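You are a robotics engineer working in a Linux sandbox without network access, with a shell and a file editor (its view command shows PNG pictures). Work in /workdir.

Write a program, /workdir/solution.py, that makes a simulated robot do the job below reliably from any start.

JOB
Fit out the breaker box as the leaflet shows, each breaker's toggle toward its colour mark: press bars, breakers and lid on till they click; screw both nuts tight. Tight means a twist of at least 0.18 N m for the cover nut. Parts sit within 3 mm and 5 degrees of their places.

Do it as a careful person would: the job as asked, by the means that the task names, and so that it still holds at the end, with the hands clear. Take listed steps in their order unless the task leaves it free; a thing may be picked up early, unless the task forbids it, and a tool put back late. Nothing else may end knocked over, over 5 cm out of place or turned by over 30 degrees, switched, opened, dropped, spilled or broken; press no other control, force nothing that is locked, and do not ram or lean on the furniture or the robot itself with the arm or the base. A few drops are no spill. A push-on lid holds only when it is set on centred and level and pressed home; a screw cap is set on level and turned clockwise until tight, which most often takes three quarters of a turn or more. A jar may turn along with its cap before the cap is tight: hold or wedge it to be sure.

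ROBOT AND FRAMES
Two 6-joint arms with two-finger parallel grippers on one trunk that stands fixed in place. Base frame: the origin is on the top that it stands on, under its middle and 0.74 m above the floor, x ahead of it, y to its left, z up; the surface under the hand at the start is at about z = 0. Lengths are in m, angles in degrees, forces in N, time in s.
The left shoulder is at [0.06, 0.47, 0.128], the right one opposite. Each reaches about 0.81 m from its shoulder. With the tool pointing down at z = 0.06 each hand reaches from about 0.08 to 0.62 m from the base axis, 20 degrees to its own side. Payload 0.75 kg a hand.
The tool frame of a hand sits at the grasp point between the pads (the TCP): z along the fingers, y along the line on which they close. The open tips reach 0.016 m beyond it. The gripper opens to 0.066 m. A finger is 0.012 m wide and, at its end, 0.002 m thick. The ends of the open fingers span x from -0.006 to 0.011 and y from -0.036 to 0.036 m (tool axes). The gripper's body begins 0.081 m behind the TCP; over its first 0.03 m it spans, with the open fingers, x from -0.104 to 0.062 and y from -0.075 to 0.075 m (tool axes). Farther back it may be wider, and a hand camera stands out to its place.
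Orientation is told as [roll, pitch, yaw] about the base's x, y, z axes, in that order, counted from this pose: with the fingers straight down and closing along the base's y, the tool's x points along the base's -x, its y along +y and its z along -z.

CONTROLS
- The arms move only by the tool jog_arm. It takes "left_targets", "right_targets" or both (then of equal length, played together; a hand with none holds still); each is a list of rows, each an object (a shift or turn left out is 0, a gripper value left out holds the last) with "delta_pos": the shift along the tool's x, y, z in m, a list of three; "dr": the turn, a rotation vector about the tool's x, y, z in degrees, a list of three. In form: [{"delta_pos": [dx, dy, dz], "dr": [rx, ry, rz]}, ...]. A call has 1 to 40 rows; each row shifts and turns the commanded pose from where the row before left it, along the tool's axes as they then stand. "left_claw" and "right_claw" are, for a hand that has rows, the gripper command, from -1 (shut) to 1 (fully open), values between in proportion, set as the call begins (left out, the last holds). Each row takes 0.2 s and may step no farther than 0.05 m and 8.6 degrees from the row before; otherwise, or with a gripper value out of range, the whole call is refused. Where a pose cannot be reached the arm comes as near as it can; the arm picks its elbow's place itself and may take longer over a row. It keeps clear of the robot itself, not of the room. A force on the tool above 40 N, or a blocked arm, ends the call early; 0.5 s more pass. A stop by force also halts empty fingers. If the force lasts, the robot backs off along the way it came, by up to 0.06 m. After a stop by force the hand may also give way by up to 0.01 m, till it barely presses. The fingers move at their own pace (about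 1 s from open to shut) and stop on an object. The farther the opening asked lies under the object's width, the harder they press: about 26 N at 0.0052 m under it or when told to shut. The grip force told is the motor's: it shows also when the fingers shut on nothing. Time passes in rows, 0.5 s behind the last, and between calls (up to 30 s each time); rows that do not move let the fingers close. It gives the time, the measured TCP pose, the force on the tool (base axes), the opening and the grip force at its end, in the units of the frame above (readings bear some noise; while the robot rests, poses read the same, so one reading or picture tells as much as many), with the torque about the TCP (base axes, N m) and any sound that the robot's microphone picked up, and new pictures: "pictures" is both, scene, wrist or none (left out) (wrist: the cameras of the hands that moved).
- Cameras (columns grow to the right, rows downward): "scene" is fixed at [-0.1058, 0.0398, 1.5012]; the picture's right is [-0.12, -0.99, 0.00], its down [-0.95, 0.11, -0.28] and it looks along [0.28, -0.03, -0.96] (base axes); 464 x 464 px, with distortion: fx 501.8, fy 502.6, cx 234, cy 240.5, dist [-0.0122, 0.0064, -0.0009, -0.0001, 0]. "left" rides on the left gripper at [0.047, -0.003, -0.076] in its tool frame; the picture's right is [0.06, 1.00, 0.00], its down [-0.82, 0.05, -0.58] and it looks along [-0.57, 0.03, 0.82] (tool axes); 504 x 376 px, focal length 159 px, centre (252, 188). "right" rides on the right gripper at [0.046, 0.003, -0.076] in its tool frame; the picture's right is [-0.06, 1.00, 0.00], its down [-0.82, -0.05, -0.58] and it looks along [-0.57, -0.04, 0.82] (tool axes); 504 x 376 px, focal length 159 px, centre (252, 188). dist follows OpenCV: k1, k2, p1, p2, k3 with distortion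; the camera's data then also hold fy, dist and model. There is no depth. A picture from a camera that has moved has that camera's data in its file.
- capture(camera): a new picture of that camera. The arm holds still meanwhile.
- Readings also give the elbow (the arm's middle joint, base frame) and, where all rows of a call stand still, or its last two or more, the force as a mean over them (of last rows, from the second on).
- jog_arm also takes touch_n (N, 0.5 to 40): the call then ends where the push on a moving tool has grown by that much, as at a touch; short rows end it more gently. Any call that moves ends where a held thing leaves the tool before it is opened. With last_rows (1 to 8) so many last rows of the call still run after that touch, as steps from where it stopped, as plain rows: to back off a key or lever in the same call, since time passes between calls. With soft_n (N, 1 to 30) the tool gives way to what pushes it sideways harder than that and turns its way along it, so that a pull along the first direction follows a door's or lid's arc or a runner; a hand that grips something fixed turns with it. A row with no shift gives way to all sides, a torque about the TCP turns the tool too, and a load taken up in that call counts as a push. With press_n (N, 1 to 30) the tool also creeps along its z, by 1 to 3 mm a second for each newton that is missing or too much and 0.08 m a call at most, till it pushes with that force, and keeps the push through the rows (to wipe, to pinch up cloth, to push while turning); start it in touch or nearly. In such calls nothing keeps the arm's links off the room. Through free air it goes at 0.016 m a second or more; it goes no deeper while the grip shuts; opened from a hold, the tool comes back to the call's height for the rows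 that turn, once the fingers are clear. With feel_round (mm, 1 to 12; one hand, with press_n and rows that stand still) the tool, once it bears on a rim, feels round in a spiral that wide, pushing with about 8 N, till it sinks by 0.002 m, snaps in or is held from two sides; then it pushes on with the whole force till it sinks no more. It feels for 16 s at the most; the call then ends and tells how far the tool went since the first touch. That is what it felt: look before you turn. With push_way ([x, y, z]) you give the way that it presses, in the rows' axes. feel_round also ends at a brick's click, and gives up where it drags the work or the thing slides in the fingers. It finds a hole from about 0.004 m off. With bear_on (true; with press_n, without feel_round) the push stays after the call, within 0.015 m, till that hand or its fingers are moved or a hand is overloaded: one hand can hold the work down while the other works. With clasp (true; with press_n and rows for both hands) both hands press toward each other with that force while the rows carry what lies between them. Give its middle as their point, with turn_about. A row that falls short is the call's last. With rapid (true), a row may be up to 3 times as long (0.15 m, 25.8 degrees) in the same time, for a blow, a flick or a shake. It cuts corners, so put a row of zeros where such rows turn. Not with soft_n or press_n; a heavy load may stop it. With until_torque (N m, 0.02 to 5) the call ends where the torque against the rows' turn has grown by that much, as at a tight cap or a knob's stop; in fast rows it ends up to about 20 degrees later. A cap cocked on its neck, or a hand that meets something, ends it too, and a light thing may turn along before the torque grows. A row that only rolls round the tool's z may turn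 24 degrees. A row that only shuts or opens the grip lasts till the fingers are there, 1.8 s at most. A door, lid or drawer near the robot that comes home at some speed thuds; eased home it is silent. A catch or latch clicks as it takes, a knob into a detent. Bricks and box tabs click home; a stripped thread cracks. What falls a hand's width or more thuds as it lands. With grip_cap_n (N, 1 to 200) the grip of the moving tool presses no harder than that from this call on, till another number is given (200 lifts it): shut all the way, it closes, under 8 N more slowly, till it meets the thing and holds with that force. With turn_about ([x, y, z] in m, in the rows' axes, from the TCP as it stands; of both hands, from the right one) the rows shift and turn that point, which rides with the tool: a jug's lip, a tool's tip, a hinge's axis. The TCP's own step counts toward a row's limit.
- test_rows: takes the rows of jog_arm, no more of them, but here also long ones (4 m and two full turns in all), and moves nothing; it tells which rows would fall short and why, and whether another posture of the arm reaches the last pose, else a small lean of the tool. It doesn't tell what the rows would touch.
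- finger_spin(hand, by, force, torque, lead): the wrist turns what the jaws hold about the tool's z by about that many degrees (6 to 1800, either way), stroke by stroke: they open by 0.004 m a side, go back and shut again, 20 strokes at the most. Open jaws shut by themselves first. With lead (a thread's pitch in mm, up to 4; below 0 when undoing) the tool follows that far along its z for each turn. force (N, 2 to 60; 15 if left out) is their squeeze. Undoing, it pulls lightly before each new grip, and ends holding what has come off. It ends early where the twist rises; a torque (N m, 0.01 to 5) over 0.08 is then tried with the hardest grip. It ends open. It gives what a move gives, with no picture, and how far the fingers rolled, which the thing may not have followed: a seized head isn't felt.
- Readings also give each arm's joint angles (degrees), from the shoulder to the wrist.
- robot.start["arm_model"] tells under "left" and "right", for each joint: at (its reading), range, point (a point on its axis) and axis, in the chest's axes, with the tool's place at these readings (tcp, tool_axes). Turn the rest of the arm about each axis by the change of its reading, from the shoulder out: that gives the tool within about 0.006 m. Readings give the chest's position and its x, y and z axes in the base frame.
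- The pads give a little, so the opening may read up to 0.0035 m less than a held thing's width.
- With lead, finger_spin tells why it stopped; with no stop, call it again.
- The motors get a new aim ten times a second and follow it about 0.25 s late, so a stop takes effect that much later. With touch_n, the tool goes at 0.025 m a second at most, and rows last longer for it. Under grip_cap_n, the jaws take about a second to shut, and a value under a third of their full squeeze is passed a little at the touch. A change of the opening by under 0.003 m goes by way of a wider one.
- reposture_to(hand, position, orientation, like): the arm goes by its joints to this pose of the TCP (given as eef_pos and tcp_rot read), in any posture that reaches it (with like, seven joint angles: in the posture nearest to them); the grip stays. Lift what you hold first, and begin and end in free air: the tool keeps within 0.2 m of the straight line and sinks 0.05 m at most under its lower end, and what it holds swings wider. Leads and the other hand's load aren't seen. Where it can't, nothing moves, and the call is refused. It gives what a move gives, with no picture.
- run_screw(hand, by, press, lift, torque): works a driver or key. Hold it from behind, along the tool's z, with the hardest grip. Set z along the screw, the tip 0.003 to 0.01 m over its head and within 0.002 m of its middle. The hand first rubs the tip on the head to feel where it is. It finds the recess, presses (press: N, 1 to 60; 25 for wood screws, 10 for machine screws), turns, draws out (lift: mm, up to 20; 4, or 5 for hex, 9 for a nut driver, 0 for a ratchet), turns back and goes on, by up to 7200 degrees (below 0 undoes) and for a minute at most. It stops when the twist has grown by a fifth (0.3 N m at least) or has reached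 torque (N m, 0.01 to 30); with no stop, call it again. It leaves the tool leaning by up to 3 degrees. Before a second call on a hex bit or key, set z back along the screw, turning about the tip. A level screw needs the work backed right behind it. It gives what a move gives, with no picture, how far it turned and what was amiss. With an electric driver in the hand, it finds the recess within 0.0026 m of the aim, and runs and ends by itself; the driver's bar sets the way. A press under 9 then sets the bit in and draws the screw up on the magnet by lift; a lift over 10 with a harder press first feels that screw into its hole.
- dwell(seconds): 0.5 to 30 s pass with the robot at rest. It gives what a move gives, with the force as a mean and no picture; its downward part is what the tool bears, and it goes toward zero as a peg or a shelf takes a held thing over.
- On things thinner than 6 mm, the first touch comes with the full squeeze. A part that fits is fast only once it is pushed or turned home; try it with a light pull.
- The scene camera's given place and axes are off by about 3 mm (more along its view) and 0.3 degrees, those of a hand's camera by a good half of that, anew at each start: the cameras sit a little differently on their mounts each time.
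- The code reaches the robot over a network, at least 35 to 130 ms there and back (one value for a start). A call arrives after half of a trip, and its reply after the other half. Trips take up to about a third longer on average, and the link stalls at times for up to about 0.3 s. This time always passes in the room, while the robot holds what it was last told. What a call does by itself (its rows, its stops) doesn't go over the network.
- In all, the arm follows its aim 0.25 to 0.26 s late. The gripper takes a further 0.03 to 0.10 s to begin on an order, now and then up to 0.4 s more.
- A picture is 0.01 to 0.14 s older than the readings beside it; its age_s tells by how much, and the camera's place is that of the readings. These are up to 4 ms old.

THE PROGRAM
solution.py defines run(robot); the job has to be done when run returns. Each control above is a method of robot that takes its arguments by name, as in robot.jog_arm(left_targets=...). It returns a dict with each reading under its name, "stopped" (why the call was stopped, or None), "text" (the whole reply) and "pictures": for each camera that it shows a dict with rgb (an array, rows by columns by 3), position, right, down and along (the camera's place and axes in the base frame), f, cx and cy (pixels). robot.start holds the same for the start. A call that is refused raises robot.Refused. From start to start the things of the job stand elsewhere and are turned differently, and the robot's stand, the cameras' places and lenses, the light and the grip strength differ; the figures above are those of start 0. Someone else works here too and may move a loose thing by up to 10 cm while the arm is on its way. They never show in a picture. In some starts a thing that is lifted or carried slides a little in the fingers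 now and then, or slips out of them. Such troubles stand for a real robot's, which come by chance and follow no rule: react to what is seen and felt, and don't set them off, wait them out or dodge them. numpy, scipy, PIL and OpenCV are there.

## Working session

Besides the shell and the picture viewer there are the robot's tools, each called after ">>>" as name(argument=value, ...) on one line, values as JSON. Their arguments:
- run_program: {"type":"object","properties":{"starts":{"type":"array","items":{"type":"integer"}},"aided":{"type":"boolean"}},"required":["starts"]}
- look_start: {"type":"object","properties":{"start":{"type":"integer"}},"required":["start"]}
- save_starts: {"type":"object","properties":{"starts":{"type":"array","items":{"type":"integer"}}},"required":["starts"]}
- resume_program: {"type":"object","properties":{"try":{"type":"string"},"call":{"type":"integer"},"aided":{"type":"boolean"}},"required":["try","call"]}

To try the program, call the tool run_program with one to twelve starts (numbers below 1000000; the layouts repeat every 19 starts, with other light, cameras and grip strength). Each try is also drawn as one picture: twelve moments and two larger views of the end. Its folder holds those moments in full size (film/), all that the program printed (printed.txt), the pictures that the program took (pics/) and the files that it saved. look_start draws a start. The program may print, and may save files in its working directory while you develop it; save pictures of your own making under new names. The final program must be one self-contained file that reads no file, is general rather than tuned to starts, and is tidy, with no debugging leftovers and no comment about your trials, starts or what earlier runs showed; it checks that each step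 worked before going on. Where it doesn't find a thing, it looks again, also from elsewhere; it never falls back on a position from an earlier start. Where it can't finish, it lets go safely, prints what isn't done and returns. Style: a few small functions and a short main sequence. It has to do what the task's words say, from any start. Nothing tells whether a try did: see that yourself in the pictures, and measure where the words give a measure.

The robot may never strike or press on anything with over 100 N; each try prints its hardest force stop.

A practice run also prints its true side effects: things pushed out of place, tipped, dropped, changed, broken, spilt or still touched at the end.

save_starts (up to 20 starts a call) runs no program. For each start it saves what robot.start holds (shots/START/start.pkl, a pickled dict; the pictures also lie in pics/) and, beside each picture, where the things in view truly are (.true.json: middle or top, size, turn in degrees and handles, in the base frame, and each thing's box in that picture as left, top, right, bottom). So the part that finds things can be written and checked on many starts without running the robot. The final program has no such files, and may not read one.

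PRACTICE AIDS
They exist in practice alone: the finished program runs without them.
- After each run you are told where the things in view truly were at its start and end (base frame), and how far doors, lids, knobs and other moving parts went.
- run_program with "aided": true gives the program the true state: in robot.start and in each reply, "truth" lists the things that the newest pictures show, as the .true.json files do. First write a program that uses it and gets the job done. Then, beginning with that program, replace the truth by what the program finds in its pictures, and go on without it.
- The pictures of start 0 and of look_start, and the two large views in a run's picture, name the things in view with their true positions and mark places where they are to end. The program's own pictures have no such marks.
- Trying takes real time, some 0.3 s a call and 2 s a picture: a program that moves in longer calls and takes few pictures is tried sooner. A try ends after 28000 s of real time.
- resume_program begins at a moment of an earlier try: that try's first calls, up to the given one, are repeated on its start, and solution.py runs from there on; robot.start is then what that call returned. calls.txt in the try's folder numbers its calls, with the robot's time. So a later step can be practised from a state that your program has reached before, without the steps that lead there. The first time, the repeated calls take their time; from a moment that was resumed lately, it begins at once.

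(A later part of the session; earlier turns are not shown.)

```bash
cd /workdir; grep -E "begin|real" runs/01[1-4]*/printed.txt; cat runs/011*/printed.txt | cut -c1-150
```

```text
runs/011_start0/printed.txt:begin 4056.0020744800568
runs/011_start0/printed.txt:real 137.62128472328186 4193.623359918594 92.0
runs/011_start1/printed.txt:begin 4059.529613494873
runs/011_start1/printed.txt:real 158.35493087768555 4217.88454580307 89.6
runs/011_start2/printed.txt:begin 4058.2063343524933
runs/011_start2/printed.txt:real 152.71907448768616 4210.925409555435 89.0
runs/011_start3/printed.txt:begin 4059.6247696876526
runs/011_start3/printed.txt:real 164.5912048816681 4224.215975761414 95.1
begin 4056.0020744800568
0 (0, 0, -3) [2.8 1.3 2.5] [ 0.3 -0.4 -0.2] [1.9, 1.6, 3.6] [-0.17, 0.08, -0.03] 
0 (0, 0, -3) [2.6 1.2 1.9] [ 0.2 -0.3 -0.2] [0.8, 1.1, 3.5] [-0.18, 0.13, -0.02] 
0 (0, 0, -3) [2.7 1.3 1.5] [ 0.2 -0.3 -0.1] [1.1, 1.6, 3.7] [-0.18, 0.09, 0.0] 
0 (0, 0, -3) [2.5 1.9 1.1] [ 0.3 -0.3 -0.1] [0.7, 1.8, 3.0] [-0.17, 0.09, -0.01] 
0 (0, 0, -3) [2.5 1.9 1.8] [ 0.3 -0.3 -0.1] [1.9, 0.7, 2.6] [-0.11, 0.11, 0.04] 
0 (0, 0, -3) [2.3 1.6 1.3] [ 0.2 -0.3 -0.1] [0.7, 2.3, 2.1] [-0.17, 0.1, -0.04] 
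0 (0, 0, -3) [2.3 1.6 4. ] [ 0.3 -0.3 -0.1] [-0.1, -0.2, 10.7] [-0.24, 0.12, 0.01] 
0 (0, 0, -3) [2.5 2.  7. ] [ 0.4 -0.4 -0.1] [-0.5, -0.7, 18.5] [-0.39, 0.21, -0.01] 
0 (0, 0, -3) [ 2.8  2.1 10.2] [ 0.6 -0.5 -0.1] [-2.0, -0.9, 20.3] [-0.44, 0.23, -0.04] 
0 (0, 0, -3) [ 2.9  2.1 13.2] [ 0.7 -0.7 -0.1] [-2.0, -3.9, 24.2] [-0.48, 0.25, -0.06] 
0 (0, 0, -3) [ 2.8  2.1 16.2] [ 0.8 -0.7 -0.1] [-4.1, -5.3, 29.6] [-0.56, 0.31, -0.07] 
0 (0, 0, -3) [ 2.8  2.2 19.2] [ 0.9 -0.8 -0.1] [-6.2, -8.2, 35.1] [-0.68, 0.39, -0.09] 
0 (0, 0, 3) [ 2.8  2.2 16.2] [ 1.  -0.8 -0.2] [-4.6, -5.8, 32.2] [-0.62, 0.29, -0.07] 
0 (0, 0, 3) [ 2.9  2.2 13.3] [ 1.  -0.9 -0.2] [-4.2, -7.3, 24.1] [-0.38, 0.18, -0.09] 
0 (0, 0, 3) [ 2.9  2.2 10.3] [ 1.  -0.9 -0.2] [-4.7, -6.0, 18.0] [-0.08, 0.04, -0.06] 
0 (0, 0, 3) [2.9 2.2 7.3] [ 1.  -0.8 -0.2] [-2.6, -2.3, 13.1] [0.0, -0.01, -0.05] 
0 (0, 0, 3) [2.6 1.7 4.4] [ 0.8 -0.7 -0.2] [-1.8, -3.2, 5.9] [0.16, -0.13, -0.02] 
0 (0, 0, 3) [1.7 0.6 1.2] [ 0.3 -0.4 -0.2] [-4.1, -5.5, 3.1] [0.15, -0.12, -0.05] 
0 (0, 0, 3) [ 0.7 -0.8 -1.7] [-0.1 -0.1 -0.2] [-2.9, -3.7, 0.1] [0.12, -0.11, 0.02] 
0 (0, 0, 3) [-0.  -1.7 -4.6] [-0.4  0.2 -0.2] [-2.5, -4.0, -0.4] [0.14, -0.08, 0.01] 
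0 (0, 0, 3) [-0.2 -2.  -6.3] [-0.7  0.4 -0.2] [-4.6, -5.8, -0.9] [0.16, -0.14, -0.01] 
0 (0, 0, 3) [-0.6 -2.3 -8.1] [-0.9  0.5 -0.1] [-2.7, -5.2, -2.1] [0.07, -0.08, -0.01] 
0 (3, 0, 0) [-0.9 -1.5 -5.9] [-0.7  0.4 -0.1] [-4.2, -4.9, -1.8] [0.13, -0.1, -0.03] 
0 (3, 0, 0) [-0.4 -1.5 -4.6] [-0.4  0.2 -0.1] [-4.3, -5.4, -1.3] [0.11, -0.15, -0.02] 
0 (-3, 0, 0) [ 2.3 -1.1 -4.5] [-0.4  0.2  0. ] [-1.3, -0.3, 0.0] [0.04, -0.04, 0.02] 
0 (-3, 0, 0) [ 3.6 -0.3 -4.7] [-0.4  0.2  0.1] [3.7, 4.1, 1.0] [-0.13, 0.06, 0.04] 
0 (-3, 0, 0) [ 3.4 -0.4 -6.7] [-0.7  0.4  0.1] [3.2, 3.5, -0.2] [-0.11, 0.08, 0.02] 
0 (0, 3, 0) [ 0.9 -2.  -6.4] [-0.7  0.4  0.1] [-1.5, -1.9, -0.5] [0.03, -0.03, 0.01] 
0 (0, 3, 0) [ 0.6 -2.2 -4.5] [-0.5  0.2  0.1] [-4.6, -7.4, -0.5] [0.1, -0.12, 0.0] 
0 (0, -3, 0) [ 0.6  0.9 -4.5] [-0.5  0.2  0.1] [1.0, 2.9, -0.1] [-0.07, 0.05, 0.04] 
0 (0, -3, 0) [ 0.6  1.1 -6.7] [-0.7  0.4 -0.1] [3.4, 5.5, -0.5] [-0.14, 0.07, 0.0] 
0 (0, -3, 0) [-0.   1.  -9.7] [-1.   0.6 -0.1] [4.3, 6.4, -0.1] [-0.1, 0.07, -0.05] 
1 (0, 0, -3) [1.1 2.4 1.6] [ 0.3 -0.3 -0. ] [0.7, 2.5, 2.4] [-0.17, 0.08, 0.02] 
1 (0, 0, -3) [1.1 2.4 1.6] [ 0.3 -0.3 -0. ] [2.2, 2.2, 3.3] [-0.18, 0.09, 0.06] 
1 (0, 0, -3) [1.2 2.6 1.4] [ 0.3 -0.3 -0. ] [1.1, 1.3, 3.2] [-0.16, 0.03, 0.03] 
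1 (0, 0, -3) [1.1 2.4 2.5] [ 0.3 -0.3 -0. ] [1.9, 1.9, 3.7] [-0.14, 0.06, 0.08] 
1 (0, 0, -3) [1.3 2.4 2.9] [ 0.3 -0.3 -0.1] [1.4, 2.2, 2.6] [-0.12, 0.09, 0.02] 
1 (0, 0, -3) [0.8 2.5 3.3] [ 0.5 -0.3 -0. ] [-0.4, -0.5, 6.1] [-0.19, 0.08, 0.03] 
1 (0, 0, -3) [1.3 3.4 6. ] [ 0.8 -0.4 -0.2] [0.4, -1.5, 9.8] [-0.22, 0.1, 0.08] 
1 (0, 0, -3) [1.4 3.9 9. ] [ 1.  -0.4 -0.3] [0.5, -2.4, 15.0] [-0.31, 0.14, 0.07] 
1 (0, 0, -3) [ 1.4  3.9 12.2] [ 1.2 -0.4 -0.3] [-0.4, -4.1, 18.3] [-0.37, 0.21, 0.06] 
1 (0, 0, -3) [ 1.9  4.7 15.1] [ 1.5 -0.4 -0.3] [-2.6, -4.9, 19.5] [-0.38, 0.2, 0.03] 
1 (0, 0, -3) [ 2.1  5.1 18.1] [ 1.6 -0.5 -0.4] [-3.5, -7.6, 18.2] [-0.33, 0.2, 0.03] 
1 (0, 0, -3) [ 2.2  6.  21.1] [ 1.9 -0.7 -0.4] [-2.7, -8.8, 22.3] [-0.34, 0.2, 0.06] 
1 (0, 0, 3) [ 2.2  6.  18.1] [ 2.  -0.8 -0.4] [-3.5, -7.0, 18.0] [-0.14, 0.12, 0.0] 
1 (0, 0, 3) [ 2.2  6.  15.1] [ 1.9 -0.8 -0.3] [-3.3, -6.2, 13.7] [0.06, -0.01, -0.1] 
1 (0, 0, 3) [ 2.3  6.  12.1] [ 1.9 -0.8 -0.3] [-2.2, -3.3, 10.3] [0.14, -0.07, -0.12] 
1 (0, 0, 3) [2.1 5.5 9.1] [ 1.7 -0.7 -0.3] [-1.6, -2.5, 8.7] [0.23, -0.07, -0.08] 
1 (0, 0, 3) [1.7 4.5 6.1] [ 1.4 -0.5 -0.2] [-1.0, -0.5, 5.9] [0.23, -0.09, -0.1] 
1 (0, 0, 3) [1.5 4.  3.2] [ 1.2 -0.4 -0.1] [0.4, 1.6, 4.6] [0.25, -0.13, -0.05] 
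1 (0, 0, 3) [1.2 3.  0.2] [ 0.8 -0.3 -0.2] [-0.3, -1.2, 3.0] [0.21, -0.15, -0.04] 
1 (0, 0, 3) [ 0.5  2.5 -2.8] [ 0.6  0.  -0.2] [-0.1, 0.5, 2.4] [0.21, -0.08, -0.06] 
1 (0, 0, 3) [ 0.2  1.6 -5.7] [ 0.3  0.1 -0.3] [1.6, 3.1, 2.5] [0.19, -0.1, -0.04] 
1 (0, 0, 3) [-0.5  0.3 -8.8] [-0.2  0.4 -0.1] [-1.5, -1.6, 0.4] [0.2, -0.09, -0.06] 
1 (3, 0, 0) [-3.4 -0.2 -8. ] [-0.4  0.5 -0. ] [-4.1, -6.4, -1.5] [0.11, -0.04, -0.05] 
1 (3, 0, 0) [-2.5 -0.8 -6.1] [-0.3  0.5 -0.2] [-4.8, -7.2, -0.2] [0.14, -0.1, -0.03] 
1 (-3, 0, 0) [ 0.3 -0.3 -6. ] [-0.3  0.4 -0.2] [0.6, -0.1, 1.6] [-0.14, 0.08, 0.07] 
1 (-3, 0, 0) [ 1.3  0.4 -6.9] [-0.2  0.3 -0.1] [3.5, 3.8, 0.5] [-0.11, 0.12, 0.07] 
1 (-3, 0, 0) [ 0.8  0.5 -8.9] [-0.5  0.5 -0. ] [4.1, 5.8, 2.0] [-0.15, 0.1, 0.02] 
1 (0, 3, 0) [ 0.1 -1.7 -8.6] [-0.5  0.5 -0.1] [-2.0, -4.7, -1.2] [0.04, -0.03, 0.0] 
1 (0, 3, 0) [-1.  -1.3 -5.8] [-0.3  0.3 -0.2] [-4.1, -7.3, -0.5] [0.12, -0.06, -0.04] 
1 (0, -3, 0) [-0.9  1.8 -5.7] [-0.3  0.3 -0.2] [-0.5, -0.6, 1.7] [0.0, 0.0, 0.01] 
1 (0, -3, 0) [-0.7  2.4 -7.9] [-0.5  0.4 -0. ] [2.3, 5.2, 0.5] [-0.1, 0.05, 0.06] 
1 (0, -3, 0) [-1.2  4.5 -9.1] [-0.2  0.5 -0.1] [4.4, 9.7, 1.9] [-0.15, 0.1, 0.08] 
real 137.62128472328186 4193.623359918594 92.0
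begin 4059.529613494873
0 (0, 0, -3) [0.9 0.2 2.1] [-0.  -0.1  0.1] [-0.1, -0.2, 2.0] [-0.1, 0.12, -0.01] 
0 (0, 0, -3) [1.  0.6 2.4] [ 0.1 -0.2  0.1] [0.9, 1.5, 2.8] [-0.13, 0.15, -0.02] 
0 (0, 0, -3) [1.6 0.8 1.9] [ 0.1 -0.1  0.1] [1.7, 1.0, 3.5] [-0.12, 0.19, -0.01] 
0 (0, 0, -3) [1.2 0.3 1.8] [ 0.1 -0.2  0.1] [0.4, 1.3, 3.7] [-0.12, 0.16, -0.04] 
0 (0, 0, -3) [1.6 0.6 1.7] [ 0.1 -0.1  0.1] [0.0, 0.7, 3.4] [-0.11, 0.18, -0.06] 
0 (0, 0, -3) [2.  1.  2.1] [ 0.1 -0.2  0.1] [0.4, 1.9, 6.8] [-0.1, 0.15, 0.02] 
0 (0, 0, -3) [2. 1. 5.] [ 0.2 -0.3  0.1] [1.6, 2.1, 14.8] [-0.21, 0.17, -0.03] 
0 (0, 0, -3) [2.1 1.1 7.9] [ 0.4 -0.4  0.1] [-0.7, 0.8, 19.4] [-0.26, 0.25, 0.02] 
0 (0, 0, -3) [ 2.5  1.6 10.6] [ 0.6 -0.7  0.2] [-0.9, -0.6, 21.5] [-0.24, 0.27, 0.07] 
0 (0, 0, -3) [ 2.5  1.6 13.5] [ 0.8 -0.8  0.2] [-3.0, -3.1, 25.2] [-0.26, 0.28, 0.06] 
0 (0, 0, -3) [ 2.5  1.8 16.4] [ 0.8 -0.9  0.2] [-7.3, -4.9, 33.2] [-0.35, 0.35, 0.03] 
0 (0, 0, -3) [ 2.5  1.8 19.4] [ 0.8 -0.9  0.2] [-7.3, -6.7, 35.5] [-0.4, 0.47, 0.02] 
0 (0, 0, 3) [ 2.5  1.8 16.4] [ 0.9 -1.   0.2] [-4.2, -4.2, 32.3] [-0.29, 0.38, 0.0] 
0 (0, 0, 3) [ 2.5  1.8 13.5] [ 0.9 -1.   0.2] [-7.0, -6.1, 26.0] [-0.02, 0.12, -0.02] 
0 (0, 0, 3) [ 2.6  1.8 10.6] [ 0.9 -1.   0.2] [-3.2, -3.7, 20.8] [-0.02, 0.11, 0.04] 
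0 (0, 0, 3) [2.6 1.7 7.7] [ 0.9 -1.   0.2] [-3.6, -3.0, 13.0] [0.09, -0.07, 0.06] 
0 (0, 0, 3) [2.6 1.7 4.8] [ 0.8 -0.9  0.2] [-3.7, -3.8, 7.9] [0.16, -0.16, -0.01] 
0 (0, 0, 3) [1.7 0.8 2.1] [ 0.5 -0.6  0.2] [-3.4, -2.1, 4.2] [0.13, -0.17, 0.01] 
0 (0, 0, 3) [ 0.6 -0.5 -0.9] [ 0.1 -0.1  0.2] [-4.1, -3.7, 1.6] [0.16, -0.13, 0.01] 
0 (0, 0, 3) [-0.4 -1.6 -3.8] [-0.2  0.2  0.2] [-4.2, -3.9, -0.1] [0.17, -0.11, 0.0] 
0 (0, 0, 3) [-1.4 -2.5 -6.5] [-0.5  0.5  0.2] [-2.5, -2.6, -1.5] [0.16, -0.12, 0.0] 
0 (0, 0, 3) [-1.5 -2.8 -8.2] [-0.8  0.7  0.2] [-4.2, -4.1, -2.2] [0.14, -0.11, 0.01] 
0 (3, 0, 0) [-2.2 -2.3 -6. ] [-0.6  0.5  0.1] [-4.2, -4.5, -1.2] [0.18, -0.14, -0.03] 
0 (3, 0, 0) [-0.7 -1.3 -3.1] [-0.2  0.1  0.1] [-5.5, -3.8, 0.1] [0.14, -0.11, -0.02] 
0 (-3, 0, 0) [ 2.3 -1.3 -3.1] [-0.2  0.2  0.1] [0.5, 0.7, 1.7] [-0.04, 0.03, 0.02] 
0 (-3, 0, 0) [ 2.4 -1.5 -4.8] [-0.5  0.4  0.1] [3.3, 3.4, 1.7] [-0.12, 0.14, 0.03] 
0 (-3, 0, 0) [ 2.  -2.3 -7.8] [-0.7  0.7  0.1] [3.8, 4.2, 0.9] [-0.09, 0.15, -0.01] 
0 (0, 3, 0) [-0.2 -3.  -7.7] [-0.7  0.7  0.1] [0.0, -1.9, -0.5] [0.02, -0.02, 0.03] 
0 (0, 3, 0) [-0.7 -3.2 -6.4] [-0.6  0.5  0.1] [-4.4, -4.2, -0.9] [0.13, -0.13, 0.02] 
0 (0, -3, 0) [-0.7 -0.1 -6.3] [-0.6  0.5  0.1] [0.9, 0.9, 0.3] [-0.08, 0.1, -0.01] 
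0 (0, -3, 0) [-0.9 -1.  -8.3] [-0.9  0.8  0.1] [3.6, 4.5, 0.0] [-0.14, 0.11, -0.03] 
0 (0, -3, 0) [ -0.8   0.  -10.1] [-1.   0.9  0.1] [6.0, 7.0, 2.4] [-0.14, 0.12, 0.01] 
1 (0, 0, -3) [-0.2 -0.6  0.3] [-0.1 -0.2  0.2] [1.4, 1.0, 2.6] [-0.17, 0.12, 0.1] 
1 (0, 0, -3) [-0.3 -0.4 -0.5] [-0.2 -0.1  0.3] [-0.3, 0.1, 3.8] [-0.15, 0.1, 0.08] 
1 (0, 0, -3) [0.1 0.1 0.3] [-0.1 -0.2  0.3] [0.1, -0.3, 5.7] [-0.19, 0.13, 0.15] 
1 (0, 0, -3) [0.8 1.2 3.5] [ 0.3 -0.4  0.3] [-0.1, -1.3, 8.8] [-0.2, 0.19, 0.1] 
1 (0, 0, -3) [1.1 1.7 6.4] [ 0.6 -0.4  0.2] [0.3, -1.2, 13.9] [-0.29, 0.22, 0.09] 
1 (0, 0, -3) [1.5 2.2 9.4] [ 0.8 -0.5  0. ] [-0.2, -2.3, 17.3] [-0.33, 0.22, 0.1] 
1 (0, 0, -3) [ 1.8  2.8 12.2] [ 1.2 -0.6  0.1] [-2.3, -3.2, 19.7] [-0.34, 0.28, 0.07] 
1 (0, 0, -3) [ 1.8  2.8 15.1] [ 1.2 -0.6  0.1] [-2.8, -5.1, 23.1] [-0.37, 0.27, 0.12] 
1 (0, 0, -3) [ 2.7  3.7 18.1] [ 1.5 -0.8 -0.1] [-2.7, -4.8, 23.3] [-0.33, 0.29, 0.12] 
1 (0, 0, -3) [ 3.1  4.  21.3] [ 1.7 -1.  -0. ] [-4.0, -5.4, 24.8] [-0.4, 0.28, 0.07] 
1 (0, 0, -3) [ 3.5  4.5 24.3] [ 2.  -1.2 -0. ] [-4.6, -7.7, 27.0] [-0.37, 0.32, 0.09] 
1 (0, 0, -3) [ 3.6  5.2 27.4] [ 2.3 -1.3 -0.1] [-4.3, -7.3, 30.8] [-0.48, 0.31, 0.1] 
1 (0, 0, 3) [ 3.7  5.1 24.4] [ 2.3 -1.3 -0.1] [-5.3, -7.7, 26.0] [-0.2, 0.18, 0.03] 
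1 (0, 0, 3) [ 3.7  5.1 21.5] [ 2.3 -1.3 -0.2] [-8.6, -9.3, 20.1] [-0.03, 0.02, -0.04] 
1 (0, 0, 3) [ 3.8  5.1 18.5] [ 2.2 -1.3 -0.2] [-5.3, -4.0, 17.7] [0.13, -0.05, -0.1] 
1 (0, 0, 3) [ 3.8  5.  15.6] [ 2.1 -1.3 -0.2] [-2.7, -0.3, 12.6] [0.21, -0.1, -0.1] 
1 (0, 0, 3) [ 3.6  4.6 12.4] [ 1.8 -1.2 -0.2] [-2.6, 0.4, 10.3] [0.2, -0.14, -0.1] 
1 (0, 0, 3) [3.1 3.8 9.6] [ 1.4 -1.  -0.1] [-0.7, 1.3, 9.3] [0.22, -0.19, -0.09] 
1 (0, 0, 3) [2.7 2.9 6.6] [ 1.1 -0.8 -0. ] [-1.1, -0.7, 6.7] [0.22, -0.13, -0.11] 
1 (0, 0, 3) [2.  1.9 3.6] [ 0.8 -0.6 -0.1] [-1.9, 0.0, 6.3] [0.22, -0.13, -0.09] 
1 (0, 0, 3) [1.6 1.3 0.5] [ 0.5 -0.5 -0.1] [-1.2, -0.2, 5.9] [0.18, -0.12, -0.11] 
1 (0, 0, 3) [ 0.9  0.2 -2.6] [ 0.1 -0.3  0. ] [-1.5, -0.1, 4.2] [0.18, -0.14, -0.11] 
1 (3, 0, 0) [-2.5 -0.7 -2.5] [-0.2 -0.1  0.3] [-5.2, -5.6, 0.9] [0.13, -0.12, -0.07] 
1 (3, 0, 0) [-4.2 -0.6 -2.9] [-0.4  0.1  0.4] [-8.1, -6.3, 2.6] [0.11, -0.1, -0.11] 
1 (-3, 0, 0) [-1.  -0.5 -2.9] [-0.4  0.2  0.3] [-3.1, -3.0, 4.9] [-0.03, 0.05, -0.03] 
1 (-3, 0, 0) [ 2.  -0.4 -2.9] [-0.4  0.2  0.2] [0.8, -0.3, 7.0] [-0.14, 0.19, 0.12] 
1 (-3, 0, 0) [ 5.  -0.3 -2.8] [-0.2 -0.1 -0.1] [6.4, 3.9, 9.3] [-0.14, 0.17, 0.12] 
1 (0, 3, 0) [ 5.  -3.2 -2.8] [-0.3 -0.1 -0.3] [0.4, -3.5, 5.3] [-0.06, 0.01, 0.0] 
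1 (0, 3, 0) [ 3.9 -5.2 -2.5] [-0.4 -0.2 -0.2] [-2.0, -5.9, 3.1] [-0.02, 0.01, 0.02] 
1 (0, -3, 0) [ 3.5 -1.9 -2.6] [-0.4 -0.3 -0.2] [3.8, 1.5, 6.7] [-0.21, 0.03, 0.07] 
1 (0, -3, 0) [ 3.5  1.  -2.6] [-0.1 -0.2 -0.1] [6.5, 5.7, 8.5] [-0.16, 0.08, 0.1] 
1 (0, -3, 0) [ 2.1  2.2 -2.7] [ 0.1 -0.2 -0. ] [8.1, 9.6, 6.2] [-0.12, 0.06, 0.08] 
real 158.35493087768555 4217.88454580307 89.6
begin 4058.2063343524933
0 (0, 0, -3) [0.1 0.6 2. ] [ 0.1 -0.3  0. ] [-0.5, -0.6, 2.9] [-0.18, 0.07, 0.0] 
0 (0, 0, -3) [0.3 0.8 2.5] [ 0.2 -0.3  0. ] [0.8, 1.4, 2.9] [-0.18, 0.13, -0.02] 
0 (0, 0, -3) [0.  0.9 2.3] [ 0.2 -0.3  0. ] [-0.4, 1.8, 2.8] [-0.15, 0.12, -0.03] 
0 (0, 0, -3) [-0.5 -0.2  1.5] [-0.  -0.2  0. ] [-1.3, -1.9, 2.8] [-0.15, 0.11, -0.02] 
0 (0, 0, -3) [-0.1  0.4  1.5] [ 0.1 -0.3  0. ] [0.5, 1.1, 2.6] [-0.14, 0.13, -0.03] 
0 (0, 0, -3) [0.1 0.7 2.1] [ 0.1 -0.3  0. ] [0.1, 2.0, 8.2] [-0.2, 0.13, -0.02] 
0 (0, 0, -3) [0.2 0.7 5. ] [ 0.2 -0.3  0. ] [1.4, 2.3, 12.9] [-0.25, 0.16, -0.02] 
0 (0, 0, -3) [0.7 1.2 8.3] [ 0.4 -0.5  0.1] [0.3, 1.0, 16.0] [-0.27, 0.18, -0.01] 
0 (0, 0, -3) [ 0.8  1.3 11.2] [ 0.5 -0.5  0.1] [-0.8, -1.2, 19.3] [-0.28, 0.26, 0.01] 
0 (0, 0, -3) [ 0.9  1.3 14.2] [ 0.6 -0.6  0.1] [-2.3, -2.4, 21.5] [-0.4, 0.26, -0.02] 
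0 (0, 0, -3) [ 0.9  1.3 17.2] [ 0.7 -0.7  0.1] [-4.7, -4.4, 23.6] [-0.37, 0.31, 0.03] 
0 (0, 0, -3) [ 0.8  1.2 20.1] [ 0.9 -0.9  0.1] [-4.0, -4.1, 27.1] [-0.38, 0.34, -0.02] 
0 (0, 0, 3) [ 0.8  1.2 17.2] [ 0.9 -0.9  0.1] [-4.8, -5.0, 22.0] [-0.24, 0.24, 0.0] 
0 (0, 0, 3) [ 0.9  1.2 14.3] [ 0.9 -0.9  0.1] [-5.9, -6.2, 17.0] [-0.06, 0.05, 0.0] 
0 (0, 0, 3) [ 0.9  1.2 11.3] [ 0.9 -0.9  0.1] [-7.7, -8.5, 11.3] [0.08, -0.07, 0.05] 
0 (0, 0, 3) [0.9 1.2 8.4] [ 0.9 -0.8  0.1] [-4.2, -4.0, 10.7] [0.1, -0.11, -0.02] 
0 (0, 0, 3) [0.9 1.3 5.4] [ 0.7 -0.7  0.1] [-5.9, -6.1, 5.3] [0.2, -0.17, -0.01] 
0 (0, 0, 3) [0.7 1.  2.5] [ 0.6 -0.6  0.1] [-3.2, -3.2, 4.0] [0.16, -0.16, -0.04] 
0 (0, 0, 3) [-0.1 -0.3 -0.7] [ 0.2 -0.3  0. ] [-4.9, -5.2, 1.3] [0.16, -0.17, 0.02] 
0 (0, 0, 3) [-1.1 -1.8 -3.7] [-0.2  0.   0. ] [-4.5, -6.4, -0.3] [0.16, -0.12, 0.04] 
0 (0, 0, 3) [-1.2 -1.8 -5.3] [-0.4  0.1  0. ] [-5.2, -7.0, -0.7] [0.16, -0.11, -0.01] 
0 (0, 0, 3) [-1.5 -2.3 -8.1] [-0.5  0.2  0. ] [-4.2, -4.9, -1.3] [0.16, -0.14, -0.01] 
0 (3, 0, 0) [-2.1 -1.8 -5.4] [-0.3  0.1  0.1] [-4.7, -6.4, -0.9] [0.16, -0.15, -0.03] 
0 (3, 0, 0) [-1.8 -1.2 -1.8] [-0.1 -0.1  0.1] [-6.3, -7.0, 0.0] [0.16, -0.12, 0.01] 
0 (-3, 0, 0) [ 1.1 -1.1 -1.9] [-0.1 -0.1  0.1] [1.2, 1.4, 1.8] [-0.05, 0.08, 0.0] 
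0 (-3, 0, 0) [ 1.4 -1.6 -4.3] [-0.3  0.1  0.2] [0.1, 1.3, 1.4] [-0.13, 0.05, -0.02] 
0 (-3, 0, 0) [ 0.3 -1.6 -7.2] [-0.7  0.3  0.1] [4.0, 4.1, 1.4] [-0.18, 0.15, 0.04] 
0 (0, 3, 0) [ 0.  -3.6 -6.7] [-0.6  0.3  0.1] [-3.8, -6.2, -0.9] [0.11, -0.06, 0.05] 
0 (0, 3, 0) [ 1.1 -2.  -1.7] [-0.  -0.1  0.1] [-6.1, -8.7, 0.3] [0.15, -0.14, 0.02] 
0 (0, -3, 0) [-0.2 -0.9 -4.3] [-0.4  0.1  0.1] [2.5, 2.7, 1.3] [-0.15, 0.1, -0.04] 
0 (0, -3, 0) [-1.9 -0.5 -8. ] [-0.8  0.4  0. ] [3.1, 4.5, 0.5] [-0.21, 0.11, 0.0] 
0 (0, -3, 0) [-1.7  1.2 -9.7] [-0.7  0.4  0.1] [4.8, 10.3, 2.2] [-0.16, 0.07, -0.02] 
1 (0, 0, -3) [ 0.7 -1.4 -2.7] [-0.2 -0.1  0. ] [-0.1, 0.0, 2.6] [-0.2, 0.08, 0.07] 
1 (0, 0, -3) [ 0.5 -1.1 -1.1] [-0.1 -0.2  0.1] [2.1, 0.6, 3.2] [-0.19, 0.09, 0.03] 
1 (0, 0, -3) [ 0.5 -1.1 -0.6] [-0.1 -0.2  0.1] [1.1, -0.7, 6.5] [-0.3, 0.12, 0.1] 
1 (0, 0, -3) [ 0.9 -0.3  2.3] [ 0.2 -0.2 -0. ] [-1.8, -3.7, 6.8] [-0.16, 0.01, 0.01] 
1 (0, 0, -3) [ 1.1 -0.   5.3] [ 0.4 -0.1  0. ] [0.8, -1.5, 11.4] [-0.34, 0.13, 0.08] 
1 (0, 0, -3) [ 1.2 -0.   8.2] [ 0.5 -0.1 -0.1] [1.5, -1.7, 15.9] [-0.46, 0.21, 0.04] 
1 (0, 0, -3) [ 1.6  1.  11.4] [ 0.8 -0.1 -0.1] [0.3, -3.4, 18.1] [-0.52, 0.21, 0.07] 
1 (0, 0, -3) [ 1.8  1.4 14.3] [ 1.  -0.2 -0.2] [-1.0, -3.2, 18.5] [-0.52, 0.21, 0.04] 
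1 (0, 0, -3) [ 2.2  1.9 17.5] [ 1.2 -0.3 -0.2] [-1.5, -5.6, 18.8] [-0.42, 0.21, 0.04] 
1 (0, 0, -3) [ 2.2  2.  20.4] [ 1.4 -0.4 -0.3] [-0.5, -5.4, 21.8] [-0.53, 0.24, 0.08] 
1 (0, 0, -3) [ 2.6  2.7 23.2] [ 1.6 -0.6 -0.1] [-4.1, -9.0, 20.3] [-0.5, 0.22, 0.05] 
1 (0, 0, -3) [ 3.2  3.5 26.4] [ 1.9 -0.7 -0.3] [-4.8, -10.7, 21.8] [-0.5, 0.22, 0.07] 
1 (0, 0, 3) [ 3.2  3.5 23.3] [ 1.9 -0.7 -0.3] [-2.0, -8.1, 21.9] [-0.46, 0.18, 0.03] 
1 (0, 0, 3) [ 3.2  3.5 20.4] [ 1.9 -0.7 -0.3] [-4.1, -10.1, 18.6] [-0.19, 0.1, -0.03] 
1 (0, 0, 3) [ 3.2  3.5 17.4] [ 1.9 -0.8 -0.2] [-4.2, -8.1, 14.1] [0.06, -0.04, -0.07] 
1 (0, 0, 3) [ 3.2  3.5 14.5] [ 1.7 -0.7 -0.2] [-5.1, -7.9, 10.4] [0.1, -0.06, -0.11] 
1 (0, 0, 3) [ 3.2  3.6 11.5] [ 1.6 -0.7 -0.2] [-2.3, -4.2, 9.6] [0.19, -0.12, -0.03] 
1 (0, 0, 3) [2.8 3.  8.5] [ 1.4 -0.6 -0.1] [-2.3, -4.4, 6.4] [0.24, -0.13, -0.09] 
1 (0, 0, 3) [2.  2.6 5.4] [ 1.2 -0.4 -0.1] [-2.3, -3.3, 4.7] [0.25, -0.16, -0.06] 
1 (0, 0, 3) [1.1 1.1 2.4] [ 0.6 -0.1 -0. ] [-3.8, -6.9, 3.2] [0.21, -0.14, -0.07] 
1 (0, 0, 3) [ 0.4  0.3 -0.6] [0.2 0.  0.1] [-5.7, -8.8, 0.7] [0.18, -0.15, -0.06] 
1 (0, 0, 3) [ 0.2 -0.3 -3.5] [0.  0.1 0. ] [-3.8, -7.7, 1.3] [0.2, -0.09, -0.04] 
1 (3, 0, 0) [-3.  -0.4 -3.5] [-0.2  0.3  0.2] [-7.0, -9.6, -0.2] [0.12, -0.12, -0.08] 
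1 (3, 0, 0) [-3.6  0.6 -3.2] [-0.1  0.3  0.1] [-7.3, -9.1, 2.5] [0.1, -0.13, -0.09] 
1 (-3, 0, 0) [-0.5  0.7 -3.2] [-0.1  0.3  0.1] [-2.5, -3.7, 3.7] [0.0, 0.02, 0.0] 
1 (-3, 0, 0) [ 2.6  0.9 -3.3] [0.  0.1 0. ] [6.0, 5.2, 10.2] [-0.25, 0.12, 0.07] 
1 (-3, 0, 0) [ 5.4  0.7 -3.2] [ 0.3 -0.2 -0.2] [9.0, 9.7, 7.2] [-0.15, 0.06, 0.08] 
1 (0, 3, 0) [ 4.4 -2.6 -3.6] [ 0.1 -0.1 -0.2] [-2.1, -6.6, 2.4] [0.17, -0.1, -0.05] 
1 (0, 3, 0) [ 1.5 -2.5 -3.3] [-0.1  0.  -0.1] [-6.2, -10.8, 1.9] [0.15, -0.1, -0.08] 
1 (0, -3, 0) [ 1.5  0.6 -3.3] [-0.1  0.1 -0.1] [2.4, 2.5, 5.5] [-0.24, 0.05, 0.07] 
1 (0, -3, 0) [ 1.5  3.4 -3.3] [ 0.3  0.  -0.1] [8.0, 10.7, 7.9] [-0.16, 0.07, 0.04] 
1 (0, -3, 0) [ 0.9  4.1 -3.6] [ 0.4  0.  -0. ] [7.5, 13.5, 7.3] [-0.16, 0.02, 0.04] 
real 152.71907448768616 4210.925409555435 89.0
begin 4059.6247696876526
0 (0, 0, -3) [-1.4 -0.6  0.7] [-0.1 -0.1  0.1] [0.3, 0.0, 2.2] [-0.1, 0.11, -0.06] 
0 (0, 0, -3) [-1.2 -0.4  1.2] [-0.1 -0.1  0.1] [1.5, 1.6, 2.7] [-0.16, 0.16, -0.02] 
0 (0, 0, -3) [-1.  0.  1.] [-0.1 -0.1  0.1] [0.7, 1.5, 3.1] [-0.14, 0.17, -0.03] 
0 (0, 0, -3) [-0.9  0.  -0. ] [-0.2 -0.   0.1] [-0.5, -0.3, 2.5] [-0.13, 0.16, -0.04] 
0 (0, 0, -3) [-1.2 -0.6  0.3] [-0.2 -0.   0.1] [-0.1, 1.6, 2.5] [-0.16, 0.13, -0.04] 
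0 (0, 0, -3) [-1.  -0.4  0.7] [-0.2 -0.   0.1] [-1.2, -0.3, 7.1] [-0.15, 0.13, -0.03] 
0 (0, 0, -3) [-0.9 -0.3  3.5] [-0.1 -0.1  0.1] [1.9, 3.2, 16.2] [-0.22, 0.23, -0.06] 
0 (0, 0, -3) [-0.6  0.1  6.5] [ 0.1 -0.2  0.1] [1.7, 3.1, 17.0] [-0.23, 0.21, 0.01] 
0 (0, 0, -3) [-0.4  0.5  9.5] [ 0.2 -0.3  0.1] [0.4, 0.3, 18.4] [-0.26, 0.28, -0.02] 
0 (0, 0, -3) [-0.4  0.5 12.4] [ 0.5 -0.5  0.1] [-0.6, 1.5, 20.4] [-0.28, 0.25, 0.02] 
0 (0, 0, -3) [-0.4  0.5 15.4] [ 0.5 -0.6  0.1] [-3.8, -3.1, 23.6] [-0.3, 0.31, -0.01] 
0 (0, 0, -3) [-0.4  0.5 18.3] [ 0.5 -0.6  0.2] [-4.1, -5.1, 27.1] [-0.39, 0.38, 0.03] 
0 (0, 0, 3) [-0.4  0.5 15.4] [ 0.5 -0.6  0.2] [-4.1, -5.9, 22.1] [-0.28, 0.27, -0.02] 
0 (0, 0, 3) [-0.4  0.5 12.5] [ 0.5 -0.6  0.2] [-4.3, -6.0, 18.1] [-0.07, 0.15, -0.03] 
0 (0, 0, 3) [-0.4  0.5  9.5] [ 0.5 -0.6  0.2] [-5.4, -6.5, 13.9] [0.07, -0.02, 0.02] 
0 (0, 0, 3) [-0.4  0.5  6.6] [ 0.5 -0.6  0.2] [-4.7, -6.4, 7.0] [0.16, -0.07, 0.03] 
0 (0, 0, 3) [-0.6  0.2  3.7] [ 0.4 -0.5  0.2] [-5.2, -5.4, 3.7] [0.2, -0.12, -0.04] 
0 (0, 0, 3) [-1.4 -1.2  0.7] [ 0.  -0.2  0.2] [-5.0, -6.8, 1.0] [0.2, -0.1, -0.04] 
0 (0, 0, 3) [-2.4 -2.4 -2.1] [-0.4  0.1  0.2] [-6.3, -8.0, -0.5] [0.17, -0.13, -0.01] 
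0 (0, 0, 3) [-2.7 -2.7 -4.6] [-0.6  0.3  0.2] [-5.6, -7.3, 0.2] [0.15, -0.13, -0.02] 
0 (0, 0, 3) [-2.7 -2.8 -6.2] [-0.8  0.4  0.2] [-4.8, -7.3, -1.2] [0.16, -0.08, -0.01] 
0 (0, 0, 3) [-3.  -3.3 -8.9] [-0.9  0.5  0.2] [-4.1, -6.2, -0.7] [0.2, -0.11, 0.02] 
0 (3, 0, 0) [-4.  -2.1 -5.4] [-0.7  0.3  0.2] [-5.7, -7.8, -1.4] [0.17, -0.08, -0.03] 
0 (3, 0, 0) [-3.4 -2.3 -2.6] [-0.5  0.1  0.2] [-6.1, -8.3, -0.6] [0.18, -0.08, -0.03] 
0 (-3, 0, 0) [-0.4 -2.2 -2.6] [-0.5  0.1  0.2] [-3.0, -3.9, 1.2] [0.01, 0.0, -0.01] 
0 (-3, 0, 0) [-0.2 -2.5 -4.7] [-0.7  0.3  0.3] [3.1, 3.8, 1.9] [-0.14, 0.15, 0.0] 
0 (-3, 0, 0) [-0.5 -2.6 -8.6] [-1.   0.5  0.2] [3.9, 4.6, 1.4] [-0.17, 0.12, 0.02] 
0 (0, 3, 0) [-1.3 -5.1 -8.3] [-1.   0.5  0.2] [-4.9, -6.2, -1.5] [0.13, -0.13, 0.06] 
0 (0, 3, 0) [-0.3 -3.9 -3.6] [-0.5  0.1  0.2] [-6.0, -8.8, 0.3] [0.19, -0.12, 0.04] 
0 (0, -3, 0) [-0.4 -0.9 -3.7] [-0.5  0.2  0.2] [1.2, 0.1, 1.6] [-0.11, 0.11, -0.01] 
0 (0, -3, 0) [-1.9 -0.3 -7.3] [-0.9  0.4  0.2] [3.5, 4.1, 1.8] [-0.14, 0.13, 0.03] 
0 (0, -3, 0) [ -2.3  -0.7 -11.3] [-1.1  0.6  0.2] [5.1, 8.3, 3.9] [-0.16, 0.11, 0.0] 
1 (0, 0, -3) [-1.1  0.4 -0.1] [-0.1 -0.   0.1] [-0.1, 0.7, 2.9] [-0.22, 0.1, 0.1] 
1 (0, 0, -3) [-1.   0.5  1.1] [ 0.  -0.   0.1] [0.9, 2.2, 3.5] [-0.17, 0.06, 0.08] 
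1 (0, 0, -3) [-0.8  0.9  0.8] [ 0.  -0.   0.1] [1.4, 1.0, 2.9] [-0.19, 0.11, 0.05] 
1 (0, 0, -3) [-0.7  1.4  3.5] [ 0.2 -0.   0.1] [-1.9, -4.7, 7.4] [-0.17, -0.01, 0.03] 
1 (0, 0, -3) [-0.4  2.1  6.2] [ 0.5 -0.   0.1] [1.4, 0.0, 12.0] [-0.33, 0.14, 0.08] 
1 (0, 0, -3) [-0.1  2.3  9.2] [ 0.6 -0.   0. ] [0.9, -1.1, 15.3] [-0.42, 0.21, 0.08] 
1 (0, 0, -3) [-0.   2.5 12.2] [ 0.7 -0.   0. ] [-0.3, -3.0, 15.2] [-0.42, 0.22, 0.05] 
1 (0, 0, -3) [ 0.1  2.4 15.1] [ 1.  -0.1 -0. ] [1.2, -2.0, 19.1] [-0.43, 0.19, 0.11] 
1 (0, 0, -3) [ 0.1  2.4 18.1] [ 1.1 -0.2 -0. ] [-0.7, -4.9, 20.6] [-0.51, 0.23, 0.08] 
1 (0, 0, -3) [ 0.4  3.2 21.4] [ 1.4 -0.3 -0.1] [-3.6, -8.3, 18.2] [-0.43, 0.27, 0.04] 
1 (0, 0, -3) [ 1.   3.8 24.3] [ 1.7 -0.5 -0.1] [-1.6, -5.6, 23.6] [-0.53, 0.27, 0.06] 
1 (0, 0, -3) [ 1.6  4.7 27.2] [ 2.  -0.6 -0.1] [-2.4, -7.2, 23.5] [-0.52, 0.25, 0.08] 
1 (0, 0, 3) [ 1.6  4.7 24.3] [ 2.  -0.6 -0.1] [-3.6, -8.2, 20.2] [-0.31, 0.11, 0.0] 
1 (0, 0, 3) [ 1.7  4.7 21.3] [ 2.  -0.6 -0.1] [-1.0, -4.0, 17.5] [-0.24, 0.18, 0.02] 
1 (0, 0, 3) [ 1.6  4.7 18.4] [ 2.  -0.6 -0.1] [-2.1, -5.4, 14.2] [0.04, -0.04, -0.04] 
1 (0, 0, 3) [ 1.6  4.7 15.5] [ 2.  -0.6 -0.1] [-2.1, -2.2, 10.9] [0.18, -0.12, -0.06] 
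1 (0, 0, 3) [ 1.3  4.2 12.5] [ 1.8 -0.6 -0.1] [-2.3, -2.1, 8.8] [0.23, -0.14, -0.08] 
1 (0, 0, 3) [0.7 3.2 9.6] [ 1.5 -0.4 -0. ] [-1.4, -3.4, 7.7] [0.23, -0.12, -0.07] 
1 (0, 0, 3) [0.6 3.  6.6] [ 1.4 -0.4 -0. ] [2.1, 2.2, 7.3] [0.27, -0.16, -0.07] 
1 (0, 0, 3) [-0.5  1.4  3.8] [ 0.8 -0.1  0.1] [-1.4, -3.7, 3.4] [0.22, -0.15, -0.05] 
1 (0, 0, 3) [-0.8  0.9  0.8] [ 0.6 -0.   0. ] [-1.5, -2.5, 3.5] [0.22, -0.12, -0.05] 
1 (0, 0, 3) [-1.6 -0.3 -2.2] [0.1 0.2 0.2] [-3.1, -4.7, 1.6] [0.23, -0.09, -0.11] 
1 (3, 0, 0) [-4.6 -0.3 -2.3] [-0.2  0.4  0.3] [-8.0, -9.5, 0.8] [0.12, -0.1, -0.09] 
1 (3, 0, 0) [-4.8  0.6 -2.4] [-0.1  0.5  0.4] [-7.7, -10.1, 1.3] [0.13, -0.08, -0.05] 
1 (-3, 0, 0) [-1.6  0.9 -2.5] [-0.1  0.4  0.2] [5.4, 6.3, 9.7] [-0.29, 0.14, 0.13] 
1 (-3, 0, 0) [ 1.4  0.9 -2.4] [0.1 0.2 0.2] [6.3, 7.4, 8.4] [-0.18, 0.12, 0.09] 
1 (-3, 0, 0) [ 4.3  0.8 -2.4] [ 0.4  0.1 -0. ] [9.4, 10.5, 7.6] [-0.16, 0.09, 0.07] 
1 (0, 3, 0) [ 3.4 -2.7 -2.6] [ 0.1  0.1 -0.2] [-3.4, -7.3, 1.8] [0.18, -0.08, -0.07] 
1 (0, 3, 0) [ 0.2 -2.3 -2.6] [-0.2  0.2 -0. ] [-6.6, -12.7, 1.5] [0.13, -0.06, -0.02] 
1 (0, -3, 0) [ 0.2  0.8 -2.6] [-0.2  0.2 -0. ] [4.5, 3.7, 5.3] [-0.22, 0.04, 0.1] 
1 (0, -3, 0) [ 0.2  3.5 -2.6] [ 0.4  0.1 -0. ] [9.2, 12.8, 8.0] [-0.15, 0.06, 0.07] 
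1 (0, -3, 0) [-0.4  4.6 -2.4] [0.5 0.1 0.1] [9.2, 13.3, 6.0] [-0.09, 0.04, 0.07] 
real 164.5912048816681 4224.215975761414 95.1
```

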